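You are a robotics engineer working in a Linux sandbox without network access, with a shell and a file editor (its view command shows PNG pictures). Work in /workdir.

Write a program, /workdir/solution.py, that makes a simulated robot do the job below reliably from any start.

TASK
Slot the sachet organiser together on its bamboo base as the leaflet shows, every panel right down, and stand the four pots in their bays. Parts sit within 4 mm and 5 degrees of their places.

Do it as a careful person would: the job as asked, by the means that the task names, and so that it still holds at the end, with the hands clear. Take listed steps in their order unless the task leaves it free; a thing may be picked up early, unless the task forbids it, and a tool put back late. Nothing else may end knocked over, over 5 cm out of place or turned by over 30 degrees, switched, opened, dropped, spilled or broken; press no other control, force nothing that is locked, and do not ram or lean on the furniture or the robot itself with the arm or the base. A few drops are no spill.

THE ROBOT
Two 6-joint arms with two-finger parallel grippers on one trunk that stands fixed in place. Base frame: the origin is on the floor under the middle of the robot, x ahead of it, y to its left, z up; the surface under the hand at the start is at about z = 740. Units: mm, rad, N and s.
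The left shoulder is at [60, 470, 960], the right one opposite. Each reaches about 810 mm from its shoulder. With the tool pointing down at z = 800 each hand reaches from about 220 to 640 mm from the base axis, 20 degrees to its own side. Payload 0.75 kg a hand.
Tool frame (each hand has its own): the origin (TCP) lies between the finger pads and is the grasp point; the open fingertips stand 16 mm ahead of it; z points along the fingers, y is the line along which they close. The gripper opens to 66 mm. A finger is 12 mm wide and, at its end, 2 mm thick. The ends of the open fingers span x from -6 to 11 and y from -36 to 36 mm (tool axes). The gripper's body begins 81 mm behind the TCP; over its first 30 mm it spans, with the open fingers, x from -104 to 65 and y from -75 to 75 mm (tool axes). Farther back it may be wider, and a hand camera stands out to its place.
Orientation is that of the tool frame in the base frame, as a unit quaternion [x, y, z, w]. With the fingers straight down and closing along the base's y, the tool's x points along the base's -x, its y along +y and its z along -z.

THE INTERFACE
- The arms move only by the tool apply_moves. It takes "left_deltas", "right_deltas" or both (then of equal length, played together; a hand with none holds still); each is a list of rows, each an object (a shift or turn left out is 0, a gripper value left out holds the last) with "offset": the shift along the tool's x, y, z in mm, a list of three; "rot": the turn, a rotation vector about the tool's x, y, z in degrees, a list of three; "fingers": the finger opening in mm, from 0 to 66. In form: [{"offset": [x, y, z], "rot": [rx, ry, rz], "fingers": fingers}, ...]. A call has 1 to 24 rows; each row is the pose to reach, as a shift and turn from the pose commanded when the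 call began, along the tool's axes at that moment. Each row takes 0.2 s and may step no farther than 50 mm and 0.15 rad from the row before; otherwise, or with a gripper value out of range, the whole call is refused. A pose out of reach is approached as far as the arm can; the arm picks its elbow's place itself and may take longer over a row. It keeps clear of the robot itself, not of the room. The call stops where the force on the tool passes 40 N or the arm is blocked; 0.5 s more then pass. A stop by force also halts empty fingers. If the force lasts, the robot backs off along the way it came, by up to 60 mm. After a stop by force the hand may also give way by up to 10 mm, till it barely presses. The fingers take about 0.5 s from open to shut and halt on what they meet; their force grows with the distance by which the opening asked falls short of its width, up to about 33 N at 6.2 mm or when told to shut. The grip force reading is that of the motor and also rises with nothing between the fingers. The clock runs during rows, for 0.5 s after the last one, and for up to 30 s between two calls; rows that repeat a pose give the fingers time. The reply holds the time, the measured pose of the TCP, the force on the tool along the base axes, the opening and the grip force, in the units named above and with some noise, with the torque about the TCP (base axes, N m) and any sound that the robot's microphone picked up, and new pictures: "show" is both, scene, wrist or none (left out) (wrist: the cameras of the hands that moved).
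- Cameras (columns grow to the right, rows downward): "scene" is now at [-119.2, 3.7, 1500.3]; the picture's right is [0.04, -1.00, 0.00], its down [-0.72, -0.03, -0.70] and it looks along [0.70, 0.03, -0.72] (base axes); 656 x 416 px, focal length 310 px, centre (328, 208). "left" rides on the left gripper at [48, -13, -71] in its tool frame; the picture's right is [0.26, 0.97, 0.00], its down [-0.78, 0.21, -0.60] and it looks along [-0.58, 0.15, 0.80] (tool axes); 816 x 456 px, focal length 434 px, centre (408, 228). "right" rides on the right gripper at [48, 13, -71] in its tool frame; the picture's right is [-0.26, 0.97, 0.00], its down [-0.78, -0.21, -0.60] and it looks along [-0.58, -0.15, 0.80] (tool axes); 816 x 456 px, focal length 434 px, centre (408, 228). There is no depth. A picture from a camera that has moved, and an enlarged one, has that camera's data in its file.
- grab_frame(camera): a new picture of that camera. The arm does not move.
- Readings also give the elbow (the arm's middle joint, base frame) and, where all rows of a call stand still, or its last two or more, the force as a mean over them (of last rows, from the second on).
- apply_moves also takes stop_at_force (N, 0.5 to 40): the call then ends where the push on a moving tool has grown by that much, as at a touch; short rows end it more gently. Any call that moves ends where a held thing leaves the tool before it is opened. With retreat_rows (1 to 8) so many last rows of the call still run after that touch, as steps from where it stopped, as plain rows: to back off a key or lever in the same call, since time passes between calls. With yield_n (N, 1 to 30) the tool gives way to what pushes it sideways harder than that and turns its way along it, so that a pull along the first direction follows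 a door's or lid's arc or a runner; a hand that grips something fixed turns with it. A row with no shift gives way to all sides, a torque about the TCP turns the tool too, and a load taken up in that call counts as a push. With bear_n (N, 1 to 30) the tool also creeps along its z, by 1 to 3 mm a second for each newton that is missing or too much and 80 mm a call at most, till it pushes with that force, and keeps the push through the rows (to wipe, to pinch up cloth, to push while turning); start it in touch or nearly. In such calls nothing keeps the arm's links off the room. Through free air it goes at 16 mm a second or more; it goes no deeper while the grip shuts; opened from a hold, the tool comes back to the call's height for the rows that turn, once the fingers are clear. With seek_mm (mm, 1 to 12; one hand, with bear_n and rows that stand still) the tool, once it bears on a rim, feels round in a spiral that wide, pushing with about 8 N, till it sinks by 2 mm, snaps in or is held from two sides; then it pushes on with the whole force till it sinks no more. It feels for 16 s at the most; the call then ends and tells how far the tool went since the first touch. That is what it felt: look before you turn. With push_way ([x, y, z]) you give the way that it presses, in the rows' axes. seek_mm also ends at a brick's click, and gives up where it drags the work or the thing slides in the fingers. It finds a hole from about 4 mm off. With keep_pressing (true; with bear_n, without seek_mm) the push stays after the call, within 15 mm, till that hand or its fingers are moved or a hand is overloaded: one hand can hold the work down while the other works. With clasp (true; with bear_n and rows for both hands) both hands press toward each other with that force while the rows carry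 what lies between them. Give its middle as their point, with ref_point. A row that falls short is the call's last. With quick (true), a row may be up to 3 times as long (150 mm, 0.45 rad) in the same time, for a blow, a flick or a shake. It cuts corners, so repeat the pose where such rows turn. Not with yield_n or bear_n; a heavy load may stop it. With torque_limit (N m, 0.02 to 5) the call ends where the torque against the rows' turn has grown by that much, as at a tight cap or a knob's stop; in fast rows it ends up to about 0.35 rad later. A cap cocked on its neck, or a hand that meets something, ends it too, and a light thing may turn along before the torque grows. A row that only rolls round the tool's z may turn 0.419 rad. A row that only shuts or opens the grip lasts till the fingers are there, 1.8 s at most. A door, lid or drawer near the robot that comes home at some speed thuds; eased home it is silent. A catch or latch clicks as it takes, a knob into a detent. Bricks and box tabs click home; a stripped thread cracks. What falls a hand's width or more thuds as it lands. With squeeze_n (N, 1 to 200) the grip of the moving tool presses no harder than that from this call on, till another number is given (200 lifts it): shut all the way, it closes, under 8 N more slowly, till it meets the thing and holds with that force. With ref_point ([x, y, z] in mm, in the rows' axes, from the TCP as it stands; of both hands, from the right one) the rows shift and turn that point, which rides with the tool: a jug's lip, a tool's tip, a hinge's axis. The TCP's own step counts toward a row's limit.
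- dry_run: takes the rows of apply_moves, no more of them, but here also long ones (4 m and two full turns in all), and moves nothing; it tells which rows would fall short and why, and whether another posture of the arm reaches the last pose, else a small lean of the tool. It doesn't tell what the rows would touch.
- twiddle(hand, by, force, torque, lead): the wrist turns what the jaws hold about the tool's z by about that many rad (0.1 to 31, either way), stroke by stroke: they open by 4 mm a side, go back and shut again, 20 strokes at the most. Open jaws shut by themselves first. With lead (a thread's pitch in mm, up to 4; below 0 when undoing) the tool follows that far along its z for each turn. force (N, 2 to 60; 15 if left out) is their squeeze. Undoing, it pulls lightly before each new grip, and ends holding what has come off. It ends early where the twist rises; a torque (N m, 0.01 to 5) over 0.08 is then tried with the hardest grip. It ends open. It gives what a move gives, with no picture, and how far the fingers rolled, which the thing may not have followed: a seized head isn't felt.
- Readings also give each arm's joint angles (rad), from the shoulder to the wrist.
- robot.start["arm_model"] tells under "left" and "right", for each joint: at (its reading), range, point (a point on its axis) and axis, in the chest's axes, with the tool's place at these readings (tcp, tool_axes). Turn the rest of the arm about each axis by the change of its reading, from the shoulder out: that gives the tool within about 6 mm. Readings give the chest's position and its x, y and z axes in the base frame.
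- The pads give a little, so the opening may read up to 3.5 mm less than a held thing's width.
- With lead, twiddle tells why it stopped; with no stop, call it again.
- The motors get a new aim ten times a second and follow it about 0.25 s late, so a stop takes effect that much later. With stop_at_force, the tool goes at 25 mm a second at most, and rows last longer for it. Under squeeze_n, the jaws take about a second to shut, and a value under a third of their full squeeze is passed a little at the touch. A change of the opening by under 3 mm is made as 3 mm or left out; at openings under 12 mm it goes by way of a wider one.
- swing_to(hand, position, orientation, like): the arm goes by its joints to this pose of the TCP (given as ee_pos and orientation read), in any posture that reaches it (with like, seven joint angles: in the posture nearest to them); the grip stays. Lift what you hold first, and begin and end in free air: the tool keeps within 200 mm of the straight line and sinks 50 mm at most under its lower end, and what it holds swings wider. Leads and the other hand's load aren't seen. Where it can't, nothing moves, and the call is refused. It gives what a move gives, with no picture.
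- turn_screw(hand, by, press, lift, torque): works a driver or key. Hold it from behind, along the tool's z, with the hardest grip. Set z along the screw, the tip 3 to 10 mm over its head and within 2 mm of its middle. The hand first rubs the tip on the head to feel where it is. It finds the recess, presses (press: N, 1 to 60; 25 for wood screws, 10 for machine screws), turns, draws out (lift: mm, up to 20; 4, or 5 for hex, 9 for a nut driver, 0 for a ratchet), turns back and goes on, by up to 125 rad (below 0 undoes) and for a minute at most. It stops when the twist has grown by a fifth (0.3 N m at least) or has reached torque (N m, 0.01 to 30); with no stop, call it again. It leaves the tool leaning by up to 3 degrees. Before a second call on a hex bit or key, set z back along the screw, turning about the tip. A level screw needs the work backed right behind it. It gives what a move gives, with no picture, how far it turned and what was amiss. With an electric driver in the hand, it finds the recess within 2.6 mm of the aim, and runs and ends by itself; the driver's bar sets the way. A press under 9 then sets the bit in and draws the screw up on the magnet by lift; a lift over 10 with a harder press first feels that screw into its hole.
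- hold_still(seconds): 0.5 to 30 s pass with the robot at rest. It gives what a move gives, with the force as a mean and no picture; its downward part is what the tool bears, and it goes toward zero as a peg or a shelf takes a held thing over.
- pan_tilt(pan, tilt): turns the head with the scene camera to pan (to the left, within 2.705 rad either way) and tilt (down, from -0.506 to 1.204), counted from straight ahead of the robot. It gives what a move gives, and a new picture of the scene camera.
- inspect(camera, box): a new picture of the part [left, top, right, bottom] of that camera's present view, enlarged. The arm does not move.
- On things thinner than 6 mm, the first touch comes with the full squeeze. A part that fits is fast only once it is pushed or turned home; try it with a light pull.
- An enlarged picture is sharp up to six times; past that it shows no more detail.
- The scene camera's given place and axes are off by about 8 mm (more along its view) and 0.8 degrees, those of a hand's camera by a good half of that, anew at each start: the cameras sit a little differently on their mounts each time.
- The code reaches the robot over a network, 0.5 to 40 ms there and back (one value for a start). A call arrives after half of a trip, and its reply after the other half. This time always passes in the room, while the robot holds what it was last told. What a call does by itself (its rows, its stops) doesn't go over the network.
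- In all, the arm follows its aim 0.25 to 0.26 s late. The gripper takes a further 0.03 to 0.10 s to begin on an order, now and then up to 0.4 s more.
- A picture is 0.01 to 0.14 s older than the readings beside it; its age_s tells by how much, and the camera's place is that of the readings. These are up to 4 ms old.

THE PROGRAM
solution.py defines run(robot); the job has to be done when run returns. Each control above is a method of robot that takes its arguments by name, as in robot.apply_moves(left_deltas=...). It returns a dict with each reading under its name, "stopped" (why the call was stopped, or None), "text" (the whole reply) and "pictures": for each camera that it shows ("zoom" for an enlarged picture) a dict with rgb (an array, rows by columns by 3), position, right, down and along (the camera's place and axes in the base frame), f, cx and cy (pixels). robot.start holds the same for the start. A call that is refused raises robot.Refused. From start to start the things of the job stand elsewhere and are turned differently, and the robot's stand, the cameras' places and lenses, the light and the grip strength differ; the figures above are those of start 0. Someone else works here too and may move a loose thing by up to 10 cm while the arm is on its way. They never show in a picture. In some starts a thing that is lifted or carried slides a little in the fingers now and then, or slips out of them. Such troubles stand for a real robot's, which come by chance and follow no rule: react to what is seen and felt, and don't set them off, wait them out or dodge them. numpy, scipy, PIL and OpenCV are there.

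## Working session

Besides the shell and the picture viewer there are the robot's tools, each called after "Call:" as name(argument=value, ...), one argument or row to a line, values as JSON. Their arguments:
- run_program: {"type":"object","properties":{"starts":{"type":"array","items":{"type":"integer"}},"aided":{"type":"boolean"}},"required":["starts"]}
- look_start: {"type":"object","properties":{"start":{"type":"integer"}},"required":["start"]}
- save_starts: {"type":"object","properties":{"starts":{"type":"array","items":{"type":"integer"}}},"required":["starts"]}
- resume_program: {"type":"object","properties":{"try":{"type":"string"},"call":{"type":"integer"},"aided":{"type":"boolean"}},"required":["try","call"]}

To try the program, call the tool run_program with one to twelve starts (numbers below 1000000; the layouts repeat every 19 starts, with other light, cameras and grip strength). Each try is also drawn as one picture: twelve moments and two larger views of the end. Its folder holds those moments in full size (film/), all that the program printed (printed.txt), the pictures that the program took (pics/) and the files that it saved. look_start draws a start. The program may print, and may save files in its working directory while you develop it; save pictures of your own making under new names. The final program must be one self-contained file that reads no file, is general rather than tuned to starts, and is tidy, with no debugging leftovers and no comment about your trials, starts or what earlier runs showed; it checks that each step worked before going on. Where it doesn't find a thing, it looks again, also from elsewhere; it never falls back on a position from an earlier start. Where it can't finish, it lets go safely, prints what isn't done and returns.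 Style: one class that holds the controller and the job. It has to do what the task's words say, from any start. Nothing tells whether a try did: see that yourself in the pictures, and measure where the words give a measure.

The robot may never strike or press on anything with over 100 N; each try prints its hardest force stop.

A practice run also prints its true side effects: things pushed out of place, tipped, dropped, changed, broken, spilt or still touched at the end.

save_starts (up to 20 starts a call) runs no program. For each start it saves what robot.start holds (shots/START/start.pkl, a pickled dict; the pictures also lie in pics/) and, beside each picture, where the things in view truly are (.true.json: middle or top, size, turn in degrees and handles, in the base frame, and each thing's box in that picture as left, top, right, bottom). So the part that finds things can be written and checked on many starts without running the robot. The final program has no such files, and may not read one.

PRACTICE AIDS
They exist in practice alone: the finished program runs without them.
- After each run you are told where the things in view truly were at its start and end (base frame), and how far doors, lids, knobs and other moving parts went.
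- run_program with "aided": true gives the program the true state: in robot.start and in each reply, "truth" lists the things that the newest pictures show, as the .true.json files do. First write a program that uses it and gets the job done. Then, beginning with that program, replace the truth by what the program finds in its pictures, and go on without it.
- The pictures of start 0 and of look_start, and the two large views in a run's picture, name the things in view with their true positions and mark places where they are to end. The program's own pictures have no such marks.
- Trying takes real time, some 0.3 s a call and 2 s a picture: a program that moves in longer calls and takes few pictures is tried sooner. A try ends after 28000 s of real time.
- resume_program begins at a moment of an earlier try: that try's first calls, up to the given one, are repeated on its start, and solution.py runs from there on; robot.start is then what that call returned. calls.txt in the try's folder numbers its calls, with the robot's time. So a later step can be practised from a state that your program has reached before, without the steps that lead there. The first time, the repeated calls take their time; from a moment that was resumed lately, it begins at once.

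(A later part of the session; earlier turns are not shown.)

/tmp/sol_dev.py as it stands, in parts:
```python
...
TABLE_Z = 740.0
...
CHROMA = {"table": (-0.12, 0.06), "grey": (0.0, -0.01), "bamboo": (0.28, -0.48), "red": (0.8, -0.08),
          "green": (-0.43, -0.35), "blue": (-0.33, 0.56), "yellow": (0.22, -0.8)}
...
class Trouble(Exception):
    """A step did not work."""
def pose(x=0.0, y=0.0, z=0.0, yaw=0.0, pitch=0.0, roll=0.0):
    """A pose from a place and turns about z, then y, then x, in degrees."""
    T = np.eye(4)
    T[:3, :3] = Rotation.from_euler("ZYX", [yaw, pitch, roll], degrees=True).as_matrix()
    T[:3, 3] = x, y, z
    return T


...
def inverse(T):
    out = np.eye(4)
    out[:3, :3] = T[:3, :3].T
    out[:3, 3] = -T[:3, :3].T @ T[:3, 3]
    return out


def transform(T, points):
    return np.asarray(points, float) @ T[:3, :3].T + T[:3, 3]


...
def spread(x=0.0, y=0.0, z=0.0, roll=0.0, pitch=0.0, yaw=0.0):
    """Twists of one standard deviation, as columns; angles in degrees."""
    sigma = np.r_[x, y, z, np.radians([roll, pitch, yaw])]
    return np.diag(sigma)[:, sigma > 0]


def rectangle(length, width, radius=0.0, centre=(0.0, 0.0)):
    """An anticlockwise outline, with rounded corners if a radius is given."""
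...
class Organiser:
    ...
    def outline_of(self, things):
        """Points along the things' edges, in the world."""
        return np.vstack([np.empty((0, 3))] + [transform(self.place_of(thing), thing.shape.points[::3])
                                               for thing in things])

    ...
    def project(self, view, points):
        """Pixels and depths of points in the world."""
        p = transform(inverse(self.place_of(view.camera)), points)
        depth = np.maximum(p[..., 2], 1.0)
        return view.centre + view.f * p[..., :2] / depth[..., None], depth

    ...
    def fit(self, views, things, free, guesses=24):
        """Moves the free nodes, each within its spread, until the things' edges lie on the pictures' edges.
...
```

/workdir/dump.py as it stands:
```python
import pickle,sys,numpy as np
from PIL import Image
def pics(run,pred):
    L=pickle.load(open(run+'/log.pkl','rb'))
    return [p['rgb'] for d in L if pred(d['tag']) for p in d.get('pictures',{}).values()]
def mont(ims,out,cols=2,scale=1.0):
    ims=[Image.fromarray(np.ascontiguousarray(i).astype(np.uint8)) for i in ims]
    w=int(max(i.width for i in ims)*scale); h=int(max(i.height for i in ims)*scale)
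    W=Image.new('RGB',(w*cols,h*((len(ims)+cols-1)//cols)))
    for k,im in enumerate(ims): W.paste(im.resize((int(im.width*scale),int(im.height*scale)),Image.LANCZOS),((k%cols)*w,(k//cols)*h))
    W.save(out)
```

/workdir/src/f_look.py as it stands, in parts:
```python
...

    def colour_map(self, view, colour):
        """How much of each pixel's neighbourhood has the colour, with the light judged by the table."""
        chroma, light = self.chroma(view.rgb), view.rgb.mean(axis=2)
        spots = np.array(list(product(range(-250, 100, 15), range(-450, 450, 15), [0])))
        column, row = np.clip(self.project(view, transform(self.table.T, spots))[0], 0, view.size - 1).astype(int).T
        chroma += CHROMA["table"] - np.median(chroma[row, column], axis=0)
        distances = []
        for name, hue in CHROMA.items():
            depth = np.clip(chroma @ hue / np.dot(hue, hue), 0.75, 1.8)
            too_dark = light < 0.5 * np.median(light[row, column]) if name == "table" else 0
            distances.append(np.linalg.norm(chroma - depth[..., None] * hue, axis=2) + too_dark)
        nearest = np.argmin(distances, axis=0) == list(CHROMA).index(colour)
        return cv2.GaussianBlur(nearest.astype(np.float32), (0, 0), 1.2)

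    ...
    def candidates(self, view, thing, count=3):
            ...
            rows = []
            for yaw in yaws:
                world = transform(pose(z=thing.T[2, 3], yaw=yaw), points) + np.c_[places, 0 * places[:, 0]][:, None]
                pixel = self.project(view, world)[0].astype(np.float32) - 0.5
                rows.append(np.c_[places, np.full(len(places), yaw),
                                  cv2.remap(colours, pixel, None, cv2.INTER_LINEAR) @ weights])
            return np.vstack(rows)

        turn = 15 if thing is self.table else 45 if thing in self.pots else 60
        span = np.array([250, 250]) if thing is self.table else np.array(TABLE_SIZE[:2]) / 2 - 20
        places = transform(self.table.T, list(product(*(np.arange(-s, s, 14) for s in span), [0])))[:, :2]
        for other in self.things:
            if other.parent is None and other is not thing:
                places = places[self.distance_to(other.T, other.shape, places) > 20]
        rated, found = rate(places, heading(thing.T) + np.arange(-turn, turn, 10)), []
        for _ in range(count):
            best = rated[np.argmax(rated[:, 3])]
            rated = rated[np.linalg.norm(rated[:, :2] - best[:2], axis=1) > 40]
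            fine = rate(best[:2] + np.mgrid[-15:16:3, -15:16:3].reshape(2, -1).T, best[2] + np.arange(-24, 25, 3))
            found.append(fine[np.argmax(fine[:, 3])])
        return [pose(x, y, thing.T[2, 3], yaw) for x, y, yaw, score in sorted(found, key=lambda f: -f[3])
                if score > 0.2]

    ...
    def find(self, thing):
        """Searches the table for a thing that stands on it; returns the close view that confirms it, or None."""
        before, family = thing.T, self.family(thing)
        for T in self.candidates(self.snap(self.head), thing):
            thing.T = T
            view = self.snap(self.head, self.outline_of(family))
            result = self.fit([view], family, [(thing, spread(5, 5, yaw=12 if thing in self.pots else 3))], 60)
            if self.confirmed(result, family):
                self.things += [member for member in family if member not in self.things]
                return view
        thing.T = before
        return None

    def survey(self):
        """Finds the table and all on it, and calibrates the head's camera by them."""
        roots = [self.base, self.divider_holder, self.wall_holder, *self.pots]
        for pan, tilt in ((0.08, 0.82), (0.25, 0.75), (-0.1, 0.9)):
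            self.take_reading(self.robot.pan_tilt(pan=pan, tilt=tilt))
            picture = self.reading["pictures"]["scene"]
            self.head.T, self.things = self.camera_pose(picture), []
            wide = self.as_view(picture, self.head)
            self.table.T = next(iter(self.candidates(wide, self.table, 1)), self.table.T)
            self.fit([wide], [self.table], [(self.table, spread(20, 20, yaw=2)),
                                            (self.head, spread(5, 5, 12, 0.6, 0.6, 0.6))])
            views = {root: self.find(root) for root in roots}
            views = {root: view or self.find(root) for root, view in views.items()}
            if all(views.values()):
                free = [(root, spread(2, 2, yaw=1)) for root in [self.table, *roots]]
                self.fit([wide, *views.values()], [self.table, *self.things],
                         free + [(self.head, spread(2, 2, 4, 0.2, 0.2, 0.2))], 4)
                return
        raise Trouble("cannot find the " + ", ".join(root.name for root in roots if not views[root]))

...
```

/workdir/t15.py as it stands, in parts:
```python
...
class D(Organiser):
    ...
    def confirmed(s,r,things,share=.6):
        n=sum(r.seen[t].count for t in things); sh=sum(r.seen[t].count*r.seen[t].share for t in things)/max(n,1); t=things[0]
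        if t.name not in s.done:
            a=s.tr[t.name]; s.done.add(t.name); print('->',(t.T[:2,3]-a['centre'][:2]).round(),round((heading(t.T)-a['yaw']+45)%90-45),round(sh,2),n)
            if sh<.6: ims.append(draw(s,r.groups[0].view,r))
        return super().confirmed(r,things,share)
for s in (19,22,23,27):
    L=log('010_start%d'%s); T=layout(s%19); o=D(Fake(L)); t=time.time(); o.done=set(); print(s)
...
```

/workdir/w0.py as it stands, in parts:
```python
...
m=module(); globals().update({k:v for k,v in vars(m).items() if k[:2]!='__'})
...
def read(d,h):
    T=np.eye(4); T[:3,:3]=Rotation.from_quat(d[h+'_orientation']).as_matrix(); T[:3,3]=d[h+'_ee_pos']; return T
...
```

View /workdir/pics/m1.png

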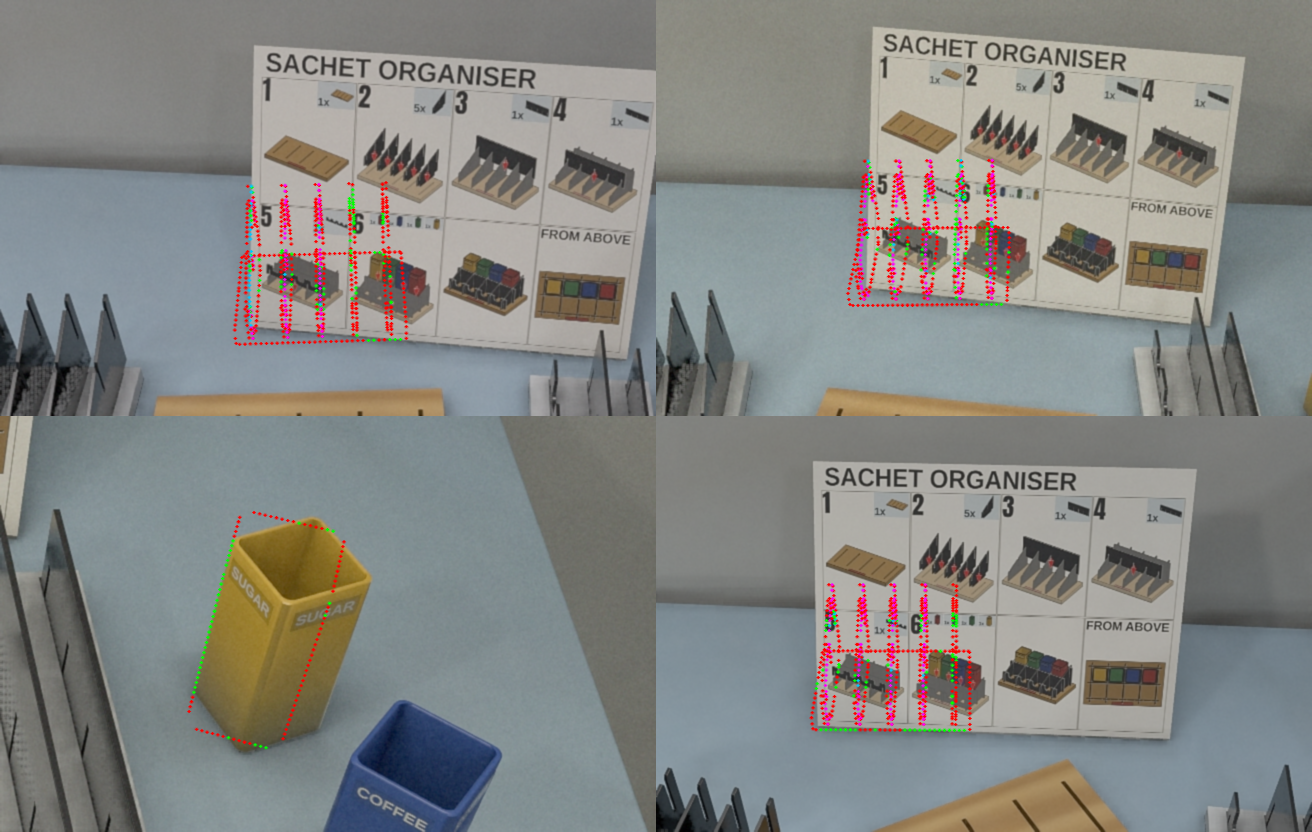

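```bash
cd /workdir && python3 - <<'E'
s=open('src/f_look.py').read()
a=s.index("    def colour_map"); b=s.index("        turn = 15 if")
s=s[:a]+'''    def colour_maps(self, view):
        """For each colour, how much of each pixel's neighbourhood has it; the light is judged by the table."""
        chroma, light = self.chroma(view.rgb), view.rgb.mean(axis=2)
        spots = np.array(list(product(range(-250, 100, 15), range(-450, 450, 15), [0])))
        column, row = np.clip(self.project(view, transform(self.table.T, spots))[0], 0, view.size - 1).astype(int).T
        chroma += CHROMA["table"] - np.median(chroma[row, column], axis=0)
        light /= np.median(light[row, column])
        distances = [np.linalg.norm(chroma - np.clip(chroma @ hue / np.dot(hue, hue), 0.75, 1.8)[..., None] * hue,
                                    axis=2) for hue in CHROMA.values()]
        masks = {name: np.argmin(distances, axis=0) == k for k, name in enumerate(CHROMA)}
        masks["black"] = (masks["grey"] | masks["table"]) * np.clip((0.85 - light) / 0.2, 0, 1)
        masks["table"] &= light > 0.5
        return {name: cv2.GaussianBlur(mask.astype(np.float32), (0, 0), 1.2) for name, mask in masks.items()}

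    def template(self, thing):
        """Points in a thing's frame, with the colour that the picture should show there, and their weight."""
        family, back = self.family(thing), inverse(thing.T)
        whole = transform(back, self.outline_of(family))
        middle, extent = np.r_[0, 0, whole[:, 2].mean()], np.abs(whole[:, :2]).max(axis=0)
        groups = []
        for colour in {member.shape.colour for member in family}:
            points = transform(back, self.outline_of([m for m in family if m.shape.colour == colour]))
            points = points[self.random.choice(len(points), 50)]
            if colour != "black":
                points = middle + (points - middle) * np.r_[0.97 - 4 / extent, 0.9]
            groups.append((points, colour, 1.0))
        outline = rectangle(*(2.08 * extent + 20))
        ring = np.vstack([np.linspace(a, b, 8, endpoint=False) for a, b in zip(outline, np.roll(outline, 1, axis=0))])
        ring = np.c_[ring, np.full(len(ring), TABLE_Z - thing.T[2, 3])]
        return groups + [(ring, "table", -0.5 if thing is self.table else 0.7)]

    def candidates(self, view, thing, count=3):
        """The places where the picture looks most like the thing, the likeliest first."""
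        maps, template = self.colour_maps(view), self.template(thing)

        def rate(places, yaws):
            rows = []
            for yaw in yaws:
                score = 0
                for points, colour, weight in template:
                    world = transform(pose(z=thing.T[2, 3], yaw=yaw), points) + (places @ np.eye(2, 3))[:, None]
                    pixel = self.project(view, world)[0].astype(np.float32) - 0.5
                    score = score + weight * cv2.remap(maps[colour], pixel, None, cv2.INTER_LINEAR).mean(axis=1)
                rows.append(np.c_[places, np.full(len(places), yaw), score])
            return np.vstack(rows)

'''+s[b:]
s=s.replace('''for x, y, yaw, score in sorted(found, key=lambda f: -f[3])
                if score > 0.2]''','''for x, y, yaw, _ in sorted(found, key=lambda f: -f[3])]''')
s=s.replace('''            result = self.fit([view], family, [(thing, spread(5, 5, yaw=12 if thing in self.pots else 3))], 60)
            if self.confirmed(result, family):
''','''            fits = []
            for yaw in (0, 22, -22, 45) if thing in self.pots else (0,):
                thing.T = T @ pose(yaw=yaw)
                fits.append((self.fit([view], family, [(thing, spread(6, 6, yaw=6 if yaw else 3))], 50), thing.T))
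            result, thing.T = max(fits, key=lambda fit: fit[0].score)
            if self.confirmed(result, family, 0.5):
''')
a=s.index("            self.table.T = next(iter"); b=s.index("        raise Trouble(\"cannot find the")
s=s[:a]+'''            self.table.T = self.candidates(wide, self.table, 1)[0]
            self.fit([wide], [self.table], [(self.table, spread(20, 20, yaw=2)),
                                            (self.head, spread(5, 5, 12, 0.6, 0.6, 0.6))])
            views = {}
            for root in roots + roots:
                view = None if root in views else self.find(root)
                if view:
                    views[root] = view
                    free = [(thing, spread(2, 2, yaw=1)) for thing in [self.table, *views]]
                    self.fit([wide, *views.values()], [self.table, *self.things],
                             free + [(self.head, spread(2, 2, 4, 0.2, 0.2, 0.2))], 3)
            if len(views) == len(roots):
                return
'''+s[b:].replace("if not views[root]","if root not in views")
open('src/f_look.py','w').write(s)
E
python3 t14.py; sed -i 's/for s in (19,22,23,27)/for s in (21,23,26)/' t15.py; python3 t15.py
```

```text
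19 6.4 gauge [ 5. -3.] -0.1 [-2.  1.  0.  3. -1.  0.  5. -1. -0. -1. -2.  1.  4. -2.  1.  1. -2.  1.] [580. 100.]
20 6.2 gauge [-2. 11.] 1.4 [-2.  1.  1.  4. -1.  1.  5. -2.  1. -1. -1.  0.  5. -3. -0. -0. -1.  1.] [629.  50.]
21 6.1 gauge [-2.  6.] 0.4 [-2. -0.  0.  1. -1.  1.  3. -1.  1. -1. -0.  1.  3. -2.  0. -0. -1.  0.] [629.  99.]
22 6.1 gauge [  4. -16.] -1.1 [-2.  1. -0.  1. -0.  1.  4. -1.  1.  0. -0.  0.  3. -2. -0.  0. -1.  0.] [629. 149.]
23 6.2 gauge [4. 8.] 0.2 [ 1.  2. -1. -0. -1. -0.  1. -2. -0.  0.  0. -0. -0. -1. -0.  0.  0. -0.] [579.  -0.]
24 6.1 gauge [-1.  0.] -0.1 [-1.  1. -0.  0. -1. -0.  2. -1.  1. -1. -0. -0.  2. -1. -0. -0. -0. -0.] [579. 100.]
25 6.2 gauge [-10.   5.] 0.4 [-2.  0. -0.  1. -1.  0.  4. -0.  0. -1. -1.  0.  2. -2. -1.  0. -2.  0.] [629. 100.]
26 5.5 gauge [-12. -11.] -0.3 [-1.  1.  0.  1. -1.  0.  2. -1.  0. -0.  1.  0.  1. -2.  1.  0.  1.  0.] [629. 149.]
27 5.4 gauge [ 2. -6.] -0.4 [-1.  1.  1.  2. -0. -0.  3. -1.  0. -0.  0. -0.  2. -2. -0.  1. -1.  0.] [679. 100.]
28 6.4 gauge [ 3. -1.] -0.2 [ 2.  1. -0. -1.  0. -1. -1. -2. -0.  0.  2. -0. -2. -0.  0. -1.  1. -0.] [630.  99.]
21
    base [(10.0, -5.0, -2), (-23.0, -14.0, 0)] -> [ 2. -7.] 0 0.88 661
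    divider holder [(12.0, -4.0, 4), (-19.0, -28.0, 5)] -> [ 3. -6.] 0 0.65 1024
    wall holder [(10.0, -7.0, 1), (-198.0, 561.0, -3)] -> [ 1. -7.] 0 0.66 639
    yellow pot [(2.0, -8.0, -9), (-19.0, 2.0, -15)] -> [ 2. -6.] 0 0.9 118
    green pot [(2.0, -1.0, 24), (23.0, 4.0, 32)] -> [ 2. -6.] 0 0.86 117
    blue pot [(-0.0, -4.0, 23), (15.0, -11.0, 15)] -> [ 1. -8.] 0 0.87 134
    red pot [(5.0, -8.0, -12), (23.0, -3.0, -6)] -> [ 2. -6.] 0 0.88 115
23
    base [(3.0, -9.0, 2), (-21.0, -22.0, 14)] -> [-3. -8.] 0 0.99 746
    divider holder [(6.0, -6.0, -1), (39.0, -15.0, 44)] -> [-2. -7.] -1 0.69 1091
    wall holder [(3.0, -9.0, -1), (-191.0, 8.0, -4)] -> [-4. -8.] -1 0.59 744
    yellow pot [(-10.0, -8.0, -22), (-31.0, 3.0, -21)] -> [-5. -8.] 0 0.83 115
    green pot [(2.0, -6.0, 3), (26.0, 0.0, -33)] -> [-3. -7.] 0 0.92 130
    blue pot [(-7.0, -6.0, 32), (-34.0, 22.0, 31)] -> [-6. -9.] 0 0.83 135
    red pot [(-0.0, -8.0, 3), (-33.0, -5.0, -29)] -> [-4. -7.] -1 0.91 134
26
    base [(21.0, 14.0, -2), (42.0, 15.0, -6)] -> [12. 11.] 0 0.85 667
    divider holder [(21.0, 15.0, 4), (51.0, 3.0, 23)] -> [11. 12.] 1 0.68 1081
    wall holder [(21.0, 11.0, 0), (-258.0, 820.0, 34)] -> [16. 11.] 0 0.76 675
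    yellow pot [(18.0, 12.0, -4), (-3.0, 37.0, 17)] -> [15. 12.] -1 0.85 121
    green pot [(12.0, 12.0, 1), (-9.0, 0.0, 0)] -> [9. 9.] 1 0.83 131
    blue pot [(11.0, 8.0, -18), (-10.0, 13.0, -21)] -> [14. 10.] 1 0.88 131
    red pot [(14.0, 11.0, -9), (-13.0, -1.0, -27)] -> [12. 11.] 1 0.97 130
```

```bash
cd /workdir; ls; wc -l src/*; cat dev.py mk.py
```

```text
__pycache__
an1.py
cal.pkl
dev.py
dump.py
kin.py
lay.py
lib0.py
mk.py
mont.py
pics
rect.py
runs
shots
solution.py
src
start0
t1.py
t10.py
t11.py
t12.py
t13.py
t14.py
t15.py
t2.py
t3.py
t4.py
t5.py
t6.out
t6.py
t7.py
t8.py
t9.py
tab.py
w0.py
x1.py
   73 src/a_head.py
   81 src/b_geom.py
  161 src/c_shapes.py
  206 src/d_fit.py
  170 src/e_arm.py
  193 src/f_look.py
   58 src/g_path.py
  942 total
import importlib,sys,pickle,numpy as np,cv2,glob,json
np.set_printoptions(precision=2,suppress=True,linewidth=200)
from dump import mont
def build(parts=None):
    fs=sorted(glob.glob('/workdir/src/[a-z]_*.py'))
    if parts: fs=[f for f in fs if f.split('/')[-1][0] in parts]
    return ''.join(open(f).read() for f in fs)
def module(parts=None):
    import types
    m=types.ModuleType('sol'); open('/tmp/sol_dev.py','w').write(build(parts)); exec(compile(build(parts),'/tmp/sol_dev.py','exec'),m.__dict__); return m
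def draw(o,view,res=None,things=None,gamma=0.7,S=1):
    im=(255*(np.clip(view.rgb,0,255)/255)**gamma).astype(np.uint8)
    im=cv2.resize(im,None,fx=S,fy=S,interpolation=cv2.INTER_CUBIC)
    gs=[g for g in res.groups if g.view is view] if res else [o.visible_edges(view,t,o.robot_depth(view)) for t in things]
    for g in gs:
        p=o.project(view,g.points)[0]
        for k,q in enumerate(p):
            f=g.found[k] if res else True
            c=((0,200,255) if g.crease[k] else (0,255,0)) if f else ((255,0,255) if g.crease[k] else (255,0,0))
            cv2.circle(im,(int((q[0]*S-.5)*8),int((q[1]*S-.5)*8)),8,c,-1,cv2.LINE_AA,3)
    return im
def log(run): return pickle.load(open(f'/workdir/runs/{run}/log.pkl','rb'))
import sys
from dev import build
open('/workdir/solution.py','w').write(build()+(open(sys.argv[1]).read() if len(sys.argv)>1 else ''))
```

```bash
cd /workdir; cat src/a_head.py src/b_geom.py src/c_shapes.py
```

```text
"""Slots the sachet organiser together on its bamboo base and stands the four pots in their bays.

The program keeps a model of the table and the parts and fits its edges to the pictures. The same
fits calibrate the arms, whose readings are some degrees off. The base is drawn to where both arms
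reach it, and every part is aligned over its place by two cameras before it is lowered.
Lengths are in mm, poses are 4 x 4 matrices, and a twist is (shift, rotation vector).
"""
from itertools import permutations, product
from types import SimpleNamespace

import cv2
import numpy as np
from scipy.optimize import least_squares
from scipy.spatial import ConvexHull
from scipy.spatial.transform import Rotation


class Record(SimpleNamespace):
    """Named fields; two records are the same only if they are one object."""

    __eq__, __ne__, __hash__ = object.__eq__, object.__ne__, object.__hash__


HANDS = ("left", "right")
OTHER = {"left": "right", "right": "left"}
SIDE = {"left": 1, "right": -1}
TABLE_Z = 740.0
TABLE_SIZE = (700.0, 1200.0, 25.0)

# The parts. A panel's x runs along it, y through it and z up from the edge that rests on the base.
PITCH = 62.0
PANEL = 4.0
BASE_SIZE = (296.0, 168.0, 18.0)
GROOVE = (4.9, 111.0)
TAB = (110.0, 14.0, 3.0)
SLOT = (5.3, 2.4, 4.0)
DIVIDER = Record(length=152.0, front=40.0, back=97.0)
WALL_LENGTH = 276.0
WALLS = {"tall": (92.0, PITCH), "low": (69.0, 0.0), "notched": (46.0, -PITCH)}
NOTCH = (31.0, 22.0, 11.0)
POT = Record(width=55.0, height=118.0, radius=5.0, taper=0.965)
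POT_COLOURS = ("yellow", "green", "blue", "red")
DIVIDER_HOLDER = Record(size=(190.0, 130.0, 18.0), pitch=38.0)
WALL_HOLDER = Record(size=(125.0, 290.0, 16.0), pitch=40.0, depth=12.0, order=("notched", "tall", "low"))

# Colours as (log R/G, log B/G) in neutral light.
CHROMA = {"table": (-0.12, 0.06), "grey": (0.0, -0.01), "bamboo": (0.28, -0.48), "red": (0.8, -0.08),
          "green": (-0.43, -0.35), "blue": (-0.33, 0.56), "yellow": (0.22, -0.8)}

# The gripper's fingers in the tool frame, for the finger on the +y side with its pad at y = 0.
FINGER_EDGES = (((4.5, 0, 16), (-4.5, 0, 16)), ((-4.83, -0.13, 16), (-19.1, 3.87, -24)),
                ((4.83, 1.7, 16), (10.91, 14.94, -14)))
FINGER_HULLS = (((5, 0, 16), (-5, 0, 16), (5, 2, 16), (-28, 6, -50), (16, 6, -40), (14, 25, -30), (-20, 25, -30)),
                ((16, 5, -36), (16, 45, -34), (23, 5, -48), (24, 45, -44), (-26, 45, -50), (-28, 6, -50),
                 (28, 7, -66), (28, 45, -66), (-32, 8, -66), (-26, 45, -66)))
HAND_BOXES = (((-40, 40), (-78, 78), (-200, -68)), ((-104, 68), (-30, 30), (-135, -66)))
ARM_RADIUS = 32.0

# The arms: the wrist's reach from the shoulder, and the angles by which the joints sag and lag.
REACH, EASY_REACH, MIN_REACH = 598.0, 560.0, 170.0
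SAG = np.array([0, 0, -11, 0, 0, 0]) * 1e-3
FRICTION = np.array([5, 0, 7, 2, 1.5, 4.5]) * 1e-3
SHOULDER_SAG, SHOULDER_FRICTION = -4.0e-5, 2.3e-5
REVERSAL = 2.5e-3
ARM_ERROR_MEAN = np.r_[np.zeros(6), 3.7, 0, -1, np.zeros(9)]
ARM_ERROR_SPREAD = np.r_[np.full(6, 0.03), 0.7, 0.7, 1.5, np.full(3, 0.005), 12, 10, 3, 0.005, 0.005, 0.012]
OPEN = 66.0


class Trouble(Exception):
    """A step did not work."""



def pose(x=0.0, y=0.0, z=0.0, yaw=0.0, pitch=0.0, roll=0.0):
    """A pose from a place and turns about z, then y, then x, in degrees."""
    T = np.eye(4)
    T[:3, :3] = Rotation.from_euler("ZYX", [yaw, pitch, roll], degrees=True).as_matrix()
    T[:3, 3] = x, y, z
    return T


def downward(x=0.0, y=0.0, z=0.0, yaw=0.0, tilt=0.0):
    """A tool pose with the fingers down, tilted toward the heading yaw, and the camera behind them."""
    return pose(x, y, z, yaw, 180 - tilt)


def from_twist(twist):
    T = np.eye(4)
    T[:3, :3] = Rotation.from_rotvec(twist[3:]).as_matrix()
    T[:3, 3] = twist[:3]
    return T


def to_twist(T):
    return np.r_[T[:3, 3], Rotation.from_matrix(T[:3, :3]).as_rotvec()]


def inverse(T):
    out = np.eye(4)
    out[:3, :3] = T[:3, :3].T
    out[:3, 3] = -T[:3, :3].T @ T[:3, 3]
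    return out


def transform(T, points):
    return np.asarray(points, float) @ T[:3, :3].T + T[:3, 3]


def shifted(T, shift):
    """The pose T moved along the world's axes."""
    out = T.copy()
    out[:3, 3] += shift
    return out


def between(A, B, share):
    """The pose that lies this share of the way from A to B."""
    return A @ from_twist(share * to_twist(inverse(A) @ B))


def heading(T):
    return np.degrees(np.arctan2(T[1, 0], T[0, 0]))


def spread(x=0.0, y=0.0, z=0.0, roll=0.0, pitch=0.0, yaw=0.0):
    """Twists of one standard deviation, as columns; angles in degrees."""
    sigma = np.r_[x, y, z, np.radians([roll, pitch, yaw])]
    return np.diag(sigma)[:, sigma > 0]


def rectangle(length, width, radius=0.0, centre=(0.0, 0.0)):
    """An anticlockwise outline, with rounded corners if a radius is given."""
    points = []
    for k, (sx, sy) in enumerate(((1, 1), (-1, 1), (-1, -1), (1, -1))):
        for a in np.radians(90 * k + np.linspace(0, 90, 7 if radius else 1)):
            points.append((sx * (length / 2 - radius) + radius * np.cos(a),
                           sy * (width / 2 - radius) + radius * np.sin(a)))
    return np.array(points) + centre

def hinge(axis, angle, point=np.zeros(3)):
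    """A turn about an axis through a point."""
    K = np.array([[0, -axis[2], axis[1]], [axis[2], 0, -axis[0]], [-axis[1], axis[0], 0]])
    T = np.eye(4)
    T[:3, :3] += np.sin(angle) * K + (1 - np.cos(angle)) * K @ K
    T[:3, 3] = point - T[:3, :3] @ point
    return T


def angle_about(axis, a, b):
    """The turn about the axis that takes direction a toward direction b."""
    return np.arctan2(np.linalg.det([axis, a, b]), a @ b - (a @ axis) * (b @ axis))



class Organiser:
    """The controller and the job."""

    def __init__(self, robot):
        self.robot = robot
        self.random = np.random.default_rng(0)
        self.reading = {}
        self.head = self.new_camera("scene", None)
        self.hands = {name: self.new_hand(name) for name in HANDS}
        self.left, self.right = self.hands.values()
        self.take_reading(robot.start)
        self.things = []
        self.table = self.node("table", pose(600, 0, TABLE_Z), None, self.block_shape(TABLE_SIZE, "table"))
        grooves = [rectangle(*GROOVE, 0, (k * PITCH, 0)) for k in range(-2, 3)]
        self.base = self.board("base", BASE_SIZE, "bamboo", grooves)
        self.divider_holder = self.board("divider holder", DIVIDER_HOLDER.size, "grey")
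        self.wall_holder = self.board("wall holder", WALL_HOLDER.size, "grey")
        self.dividers = [self.node("divider", pose(k * DIVIDER_HOLDER.pitch, yaw=90), self.divider_holder,
                                   self.divider_shape()) for k in range(2, -3, -1)]
        self.walls = {kind: self.node(kind + " wall", pose(k * WALL_HOLDER.pitch, 0, -WALL_HOLDER.depth, 90),
                                      self.wall_holder, self.wall_shape(kind))
                      for k, kind in enumerate(WALL_HOLDER.order, -1)}
        self.pots = [self.node(colour + " pot", pose(z=TABLE_Z), None, self.pot_shape(colour))
                     for colour in POT_COLOURS]
        self.parts = [*self.dividers, *self.walls.values(), *self.pots]

    def board(self, name, size, colour, grooves=()):
        return self.node(name, pose(z=TABLE_Z + size[2], yaw=-90), None, self.block_shape(size, colour, grooves))

    # ------------------------------------------------------------------ shapes

    @staticmethod
    def edge(a, b, inner, outer, marking=False, step=1.0):
        """Samples of the edge from a to b between two faces with the given normals."""
        a, b = np.array(a, float), np.array(b, float)
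        length = np.linalg.norm(b - a)
        count = max(1, int((length - 1.6) / step))
        along = 0.5 + (np.arange(count) - (count - 1) / 2) * step / length
        row = np.r_[(b - a) / length, inner, outer, marking]
        return np.c_[a + along[:, None] * (b - a), np.tile(row, (count, 1))]

    def rim(self, outline, z, up, marking=False, shortest=3.0):
        """The edges round a flat face whose material lies on the left of the outline."""
        edges = []
        for a, b in zip(outline, np.roll(outline, -1, axis=0)):
            d = b - a
            if np.hypot(*d) >= shortest:
                side = np.array([d[1], -d[0], 0]) / np.hypot(*d)
                edges.append(self.edge([*a, z], [*b, z], [0, 0, up], side, marking))
        return edges

    def posts(self, outline, low, high, taper=1.0):
        """The upright edges of a prism whose foot is smaller by the factor taper."""
        d = np.roll(outline, -1, axis=0) - outline
        side = np.c_[d[:, 1], -d[:, 0], np.zeros(len(d))] / np.hypot(*d.T)[:, None]
        return [self.edge([*p * taper, low], [*p, high], side[k - 1], side[k]) for k, p in enumerate(outline)]

    @staticmethod
    def prism(outline, low, high, edges, colour, frame=np.eye(4)):
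        """A shape: its edge samples, and a raster of its outline to tell what it hides."""
        corner = outline.min(axis=0)
        raster = np.zeros((np.ptp(outline, axis=0)[::-1] * 2 + 2).astype(int), np.uint8)
        cv2.fillPoly(raster, [np.round((outline - corner) * 2).astype(np.int32)], 1)
        e, R = np.vstack(edges), frame[:3, :3]
        corners = np.vstack([np.c_[outline, np.full(len(outline), z)] for z in (low, high)])
        return Record(points=transform(frame, e[:, :3]), tangent=e[:, 3:6] @ R.T, inner=e[:, 6:9] @ R.T,
                      outer=e[:, 9:12] @ R.T, marking=e[:, 12] > 0, colour=colour, frame=frame, raster=raster,
                      low=np.r_[corner, low], high=np.r_[outline.max(axis=0), high],
                      corners=transform(frame, corners))

    def panel_shape(self, outline):
        outline = np.array(outline, float)
        edges = self.rim(outline, PANEL / 2, 1) + self.rim(outline, -PANEL / 2, -1)
        return self.prism(outline, -PANEL / 2, PANEL / 2, edges, "black", pose(roll=90))

    @staticmethod
    def divider_top(x):
        return DIVIDER.front + (DIVIDER.back - DIVIDER.front) * (x / DIVIDER.length + 0.5)

    def divider_shape(self):
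        end, tab, depth, cut = DIVIDER.length / 2, TAB[0] / 2, TAB[1], TAB[2]
        half, flare, mouth = SLOT[0] / 2, SLOT[1], SLOT[2]
        top = self.divider_top
        outline = [(-end, 0), (-tab, 0), (-tab, cut - depth), (cut - tab, -depth), (tab - cut, -depth),
                   (tab, cut - depth), (tab, 0), (end, 0), (end, top(end))]
        for height, x in WALLS.values():
            floor = height / 2 - 0.5
            outline += [(x + half + flare, top(x + half + flare)), (x + half, top(x + half) - mouth),
                        (x + half, floor), (x - half, floor),
                        (x - half, top(x - half) - mouth), (x - half - flare, top(x - half - flare))]
        return self.panel_shape(outline + [(-end, top(-end))])

    def wall_shape(self, kind):
        end, height = WALL_LENGTH / 2, WALLS[kind][0]
        half, flare, mouth = SLOT[0] / 2, SLOT[1], SLOT[2]
        outline = [(-end, 0)]
        for x in np.arange(-2, 3) * PITCH:
            outline += [(x - half - flare, 0), (x - half, mouth), (x - half, height / 2 + 0.5),
                        (x + half, height / 2 + 0.5), (x + half, mouth), (x + half + flare, 0)]
        outline += [(end, 0), (end, height)]
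        if kind == "notched":
            width, depth, radius = NOTCH
            for x in np.arange(1.5, -2, -1) * PITCH:
                round_end = rectangle(width, 2 * depth, radius, (x, height))[:13:-1]
                outline += [(x + width / 2, height), *round_end, (x - width / 2, height)]
        return self.panel_shape(outline + [(-end, height)])

    def block_shape(self, size, colour, grooves=()):
        """A board whose origin is the middle of its top."""
        outline = rectangle(*size[:2])
        edges = self.rim(outline, 0, 1, marking=colour != "grey")
        if colour != "table":
            edges += self.posts(outline, -size[2], 0) + self.rim(outline, -size[2], -1)
        for groove in grooves:
            edges += self.rim(groove[::-1], 0, 1, marking=True)
        return self.prism(outline, -size[2], 0, edges, colour)

    def pot_shape(self, colour):
        outline = rectangle(POT.width, POT.width, POT.radius)
        edges = self.rim(outline, POT.height, 1) + self.rim(outline * POT.taper, 0, -1)
        edges += self.posts(outline, 4, POT.height - 2, POT.taper)
        return self.prism(outline, 0, POT.height, edges, colour)

    def finger_shape(self, side):
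        """The outline of a fingertip as the hand's own camera sees it."""
        tip, inner, outer = np.array(FINGER_EDGES) * [1, side, 1]
        pad = [0, -side, 0]
        edges = [self.edge(*tip, pad, [0, 0, 1], True), self.edge(*inner, pad, [-1, 0, 0], True),
                 self.edge(*outer, [1, 0, 0], [0, side, 0], True)]
        return self.prism(rectangle(1, 1), 0, 0, edges, "black")

    # ------------------------------------------------------------------ the scene graph

    @staticmethod
    def node(name, T=np.eye(4), parent=None, shape=None):
        return Record(name=name, T=T.copy(), parent=parent, shape=shape)

    def place_of(self, node):
        return node.T if node.parent is None else self.place_of(node.parent) @ node.T

    def attach(self, node, parent):
        """Makes a node ride on another one from where it now is."""
        T = self.place_of(node)
        node.parent, node.T = parent, T if parent is None else inverse(self.place_of(parent)) @ T

    def family(self, root):
        """The root and the parts that ride on it."""
        return [root] + [part for part in self.parts if part.parent is root]

    def outline_of(self, things):
        """Points along the things' edges, in the world."""
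        return np.vstack([np.empty((0, 3))] + [transform(self.place_of(thing), thing.shape.points[::3])
                                               for thing in things])

    @staticmethod
    def rides_on(node, ancestor):
        while node is not None and node is not ancestor:
            node = node.parent
        return node is not None
```

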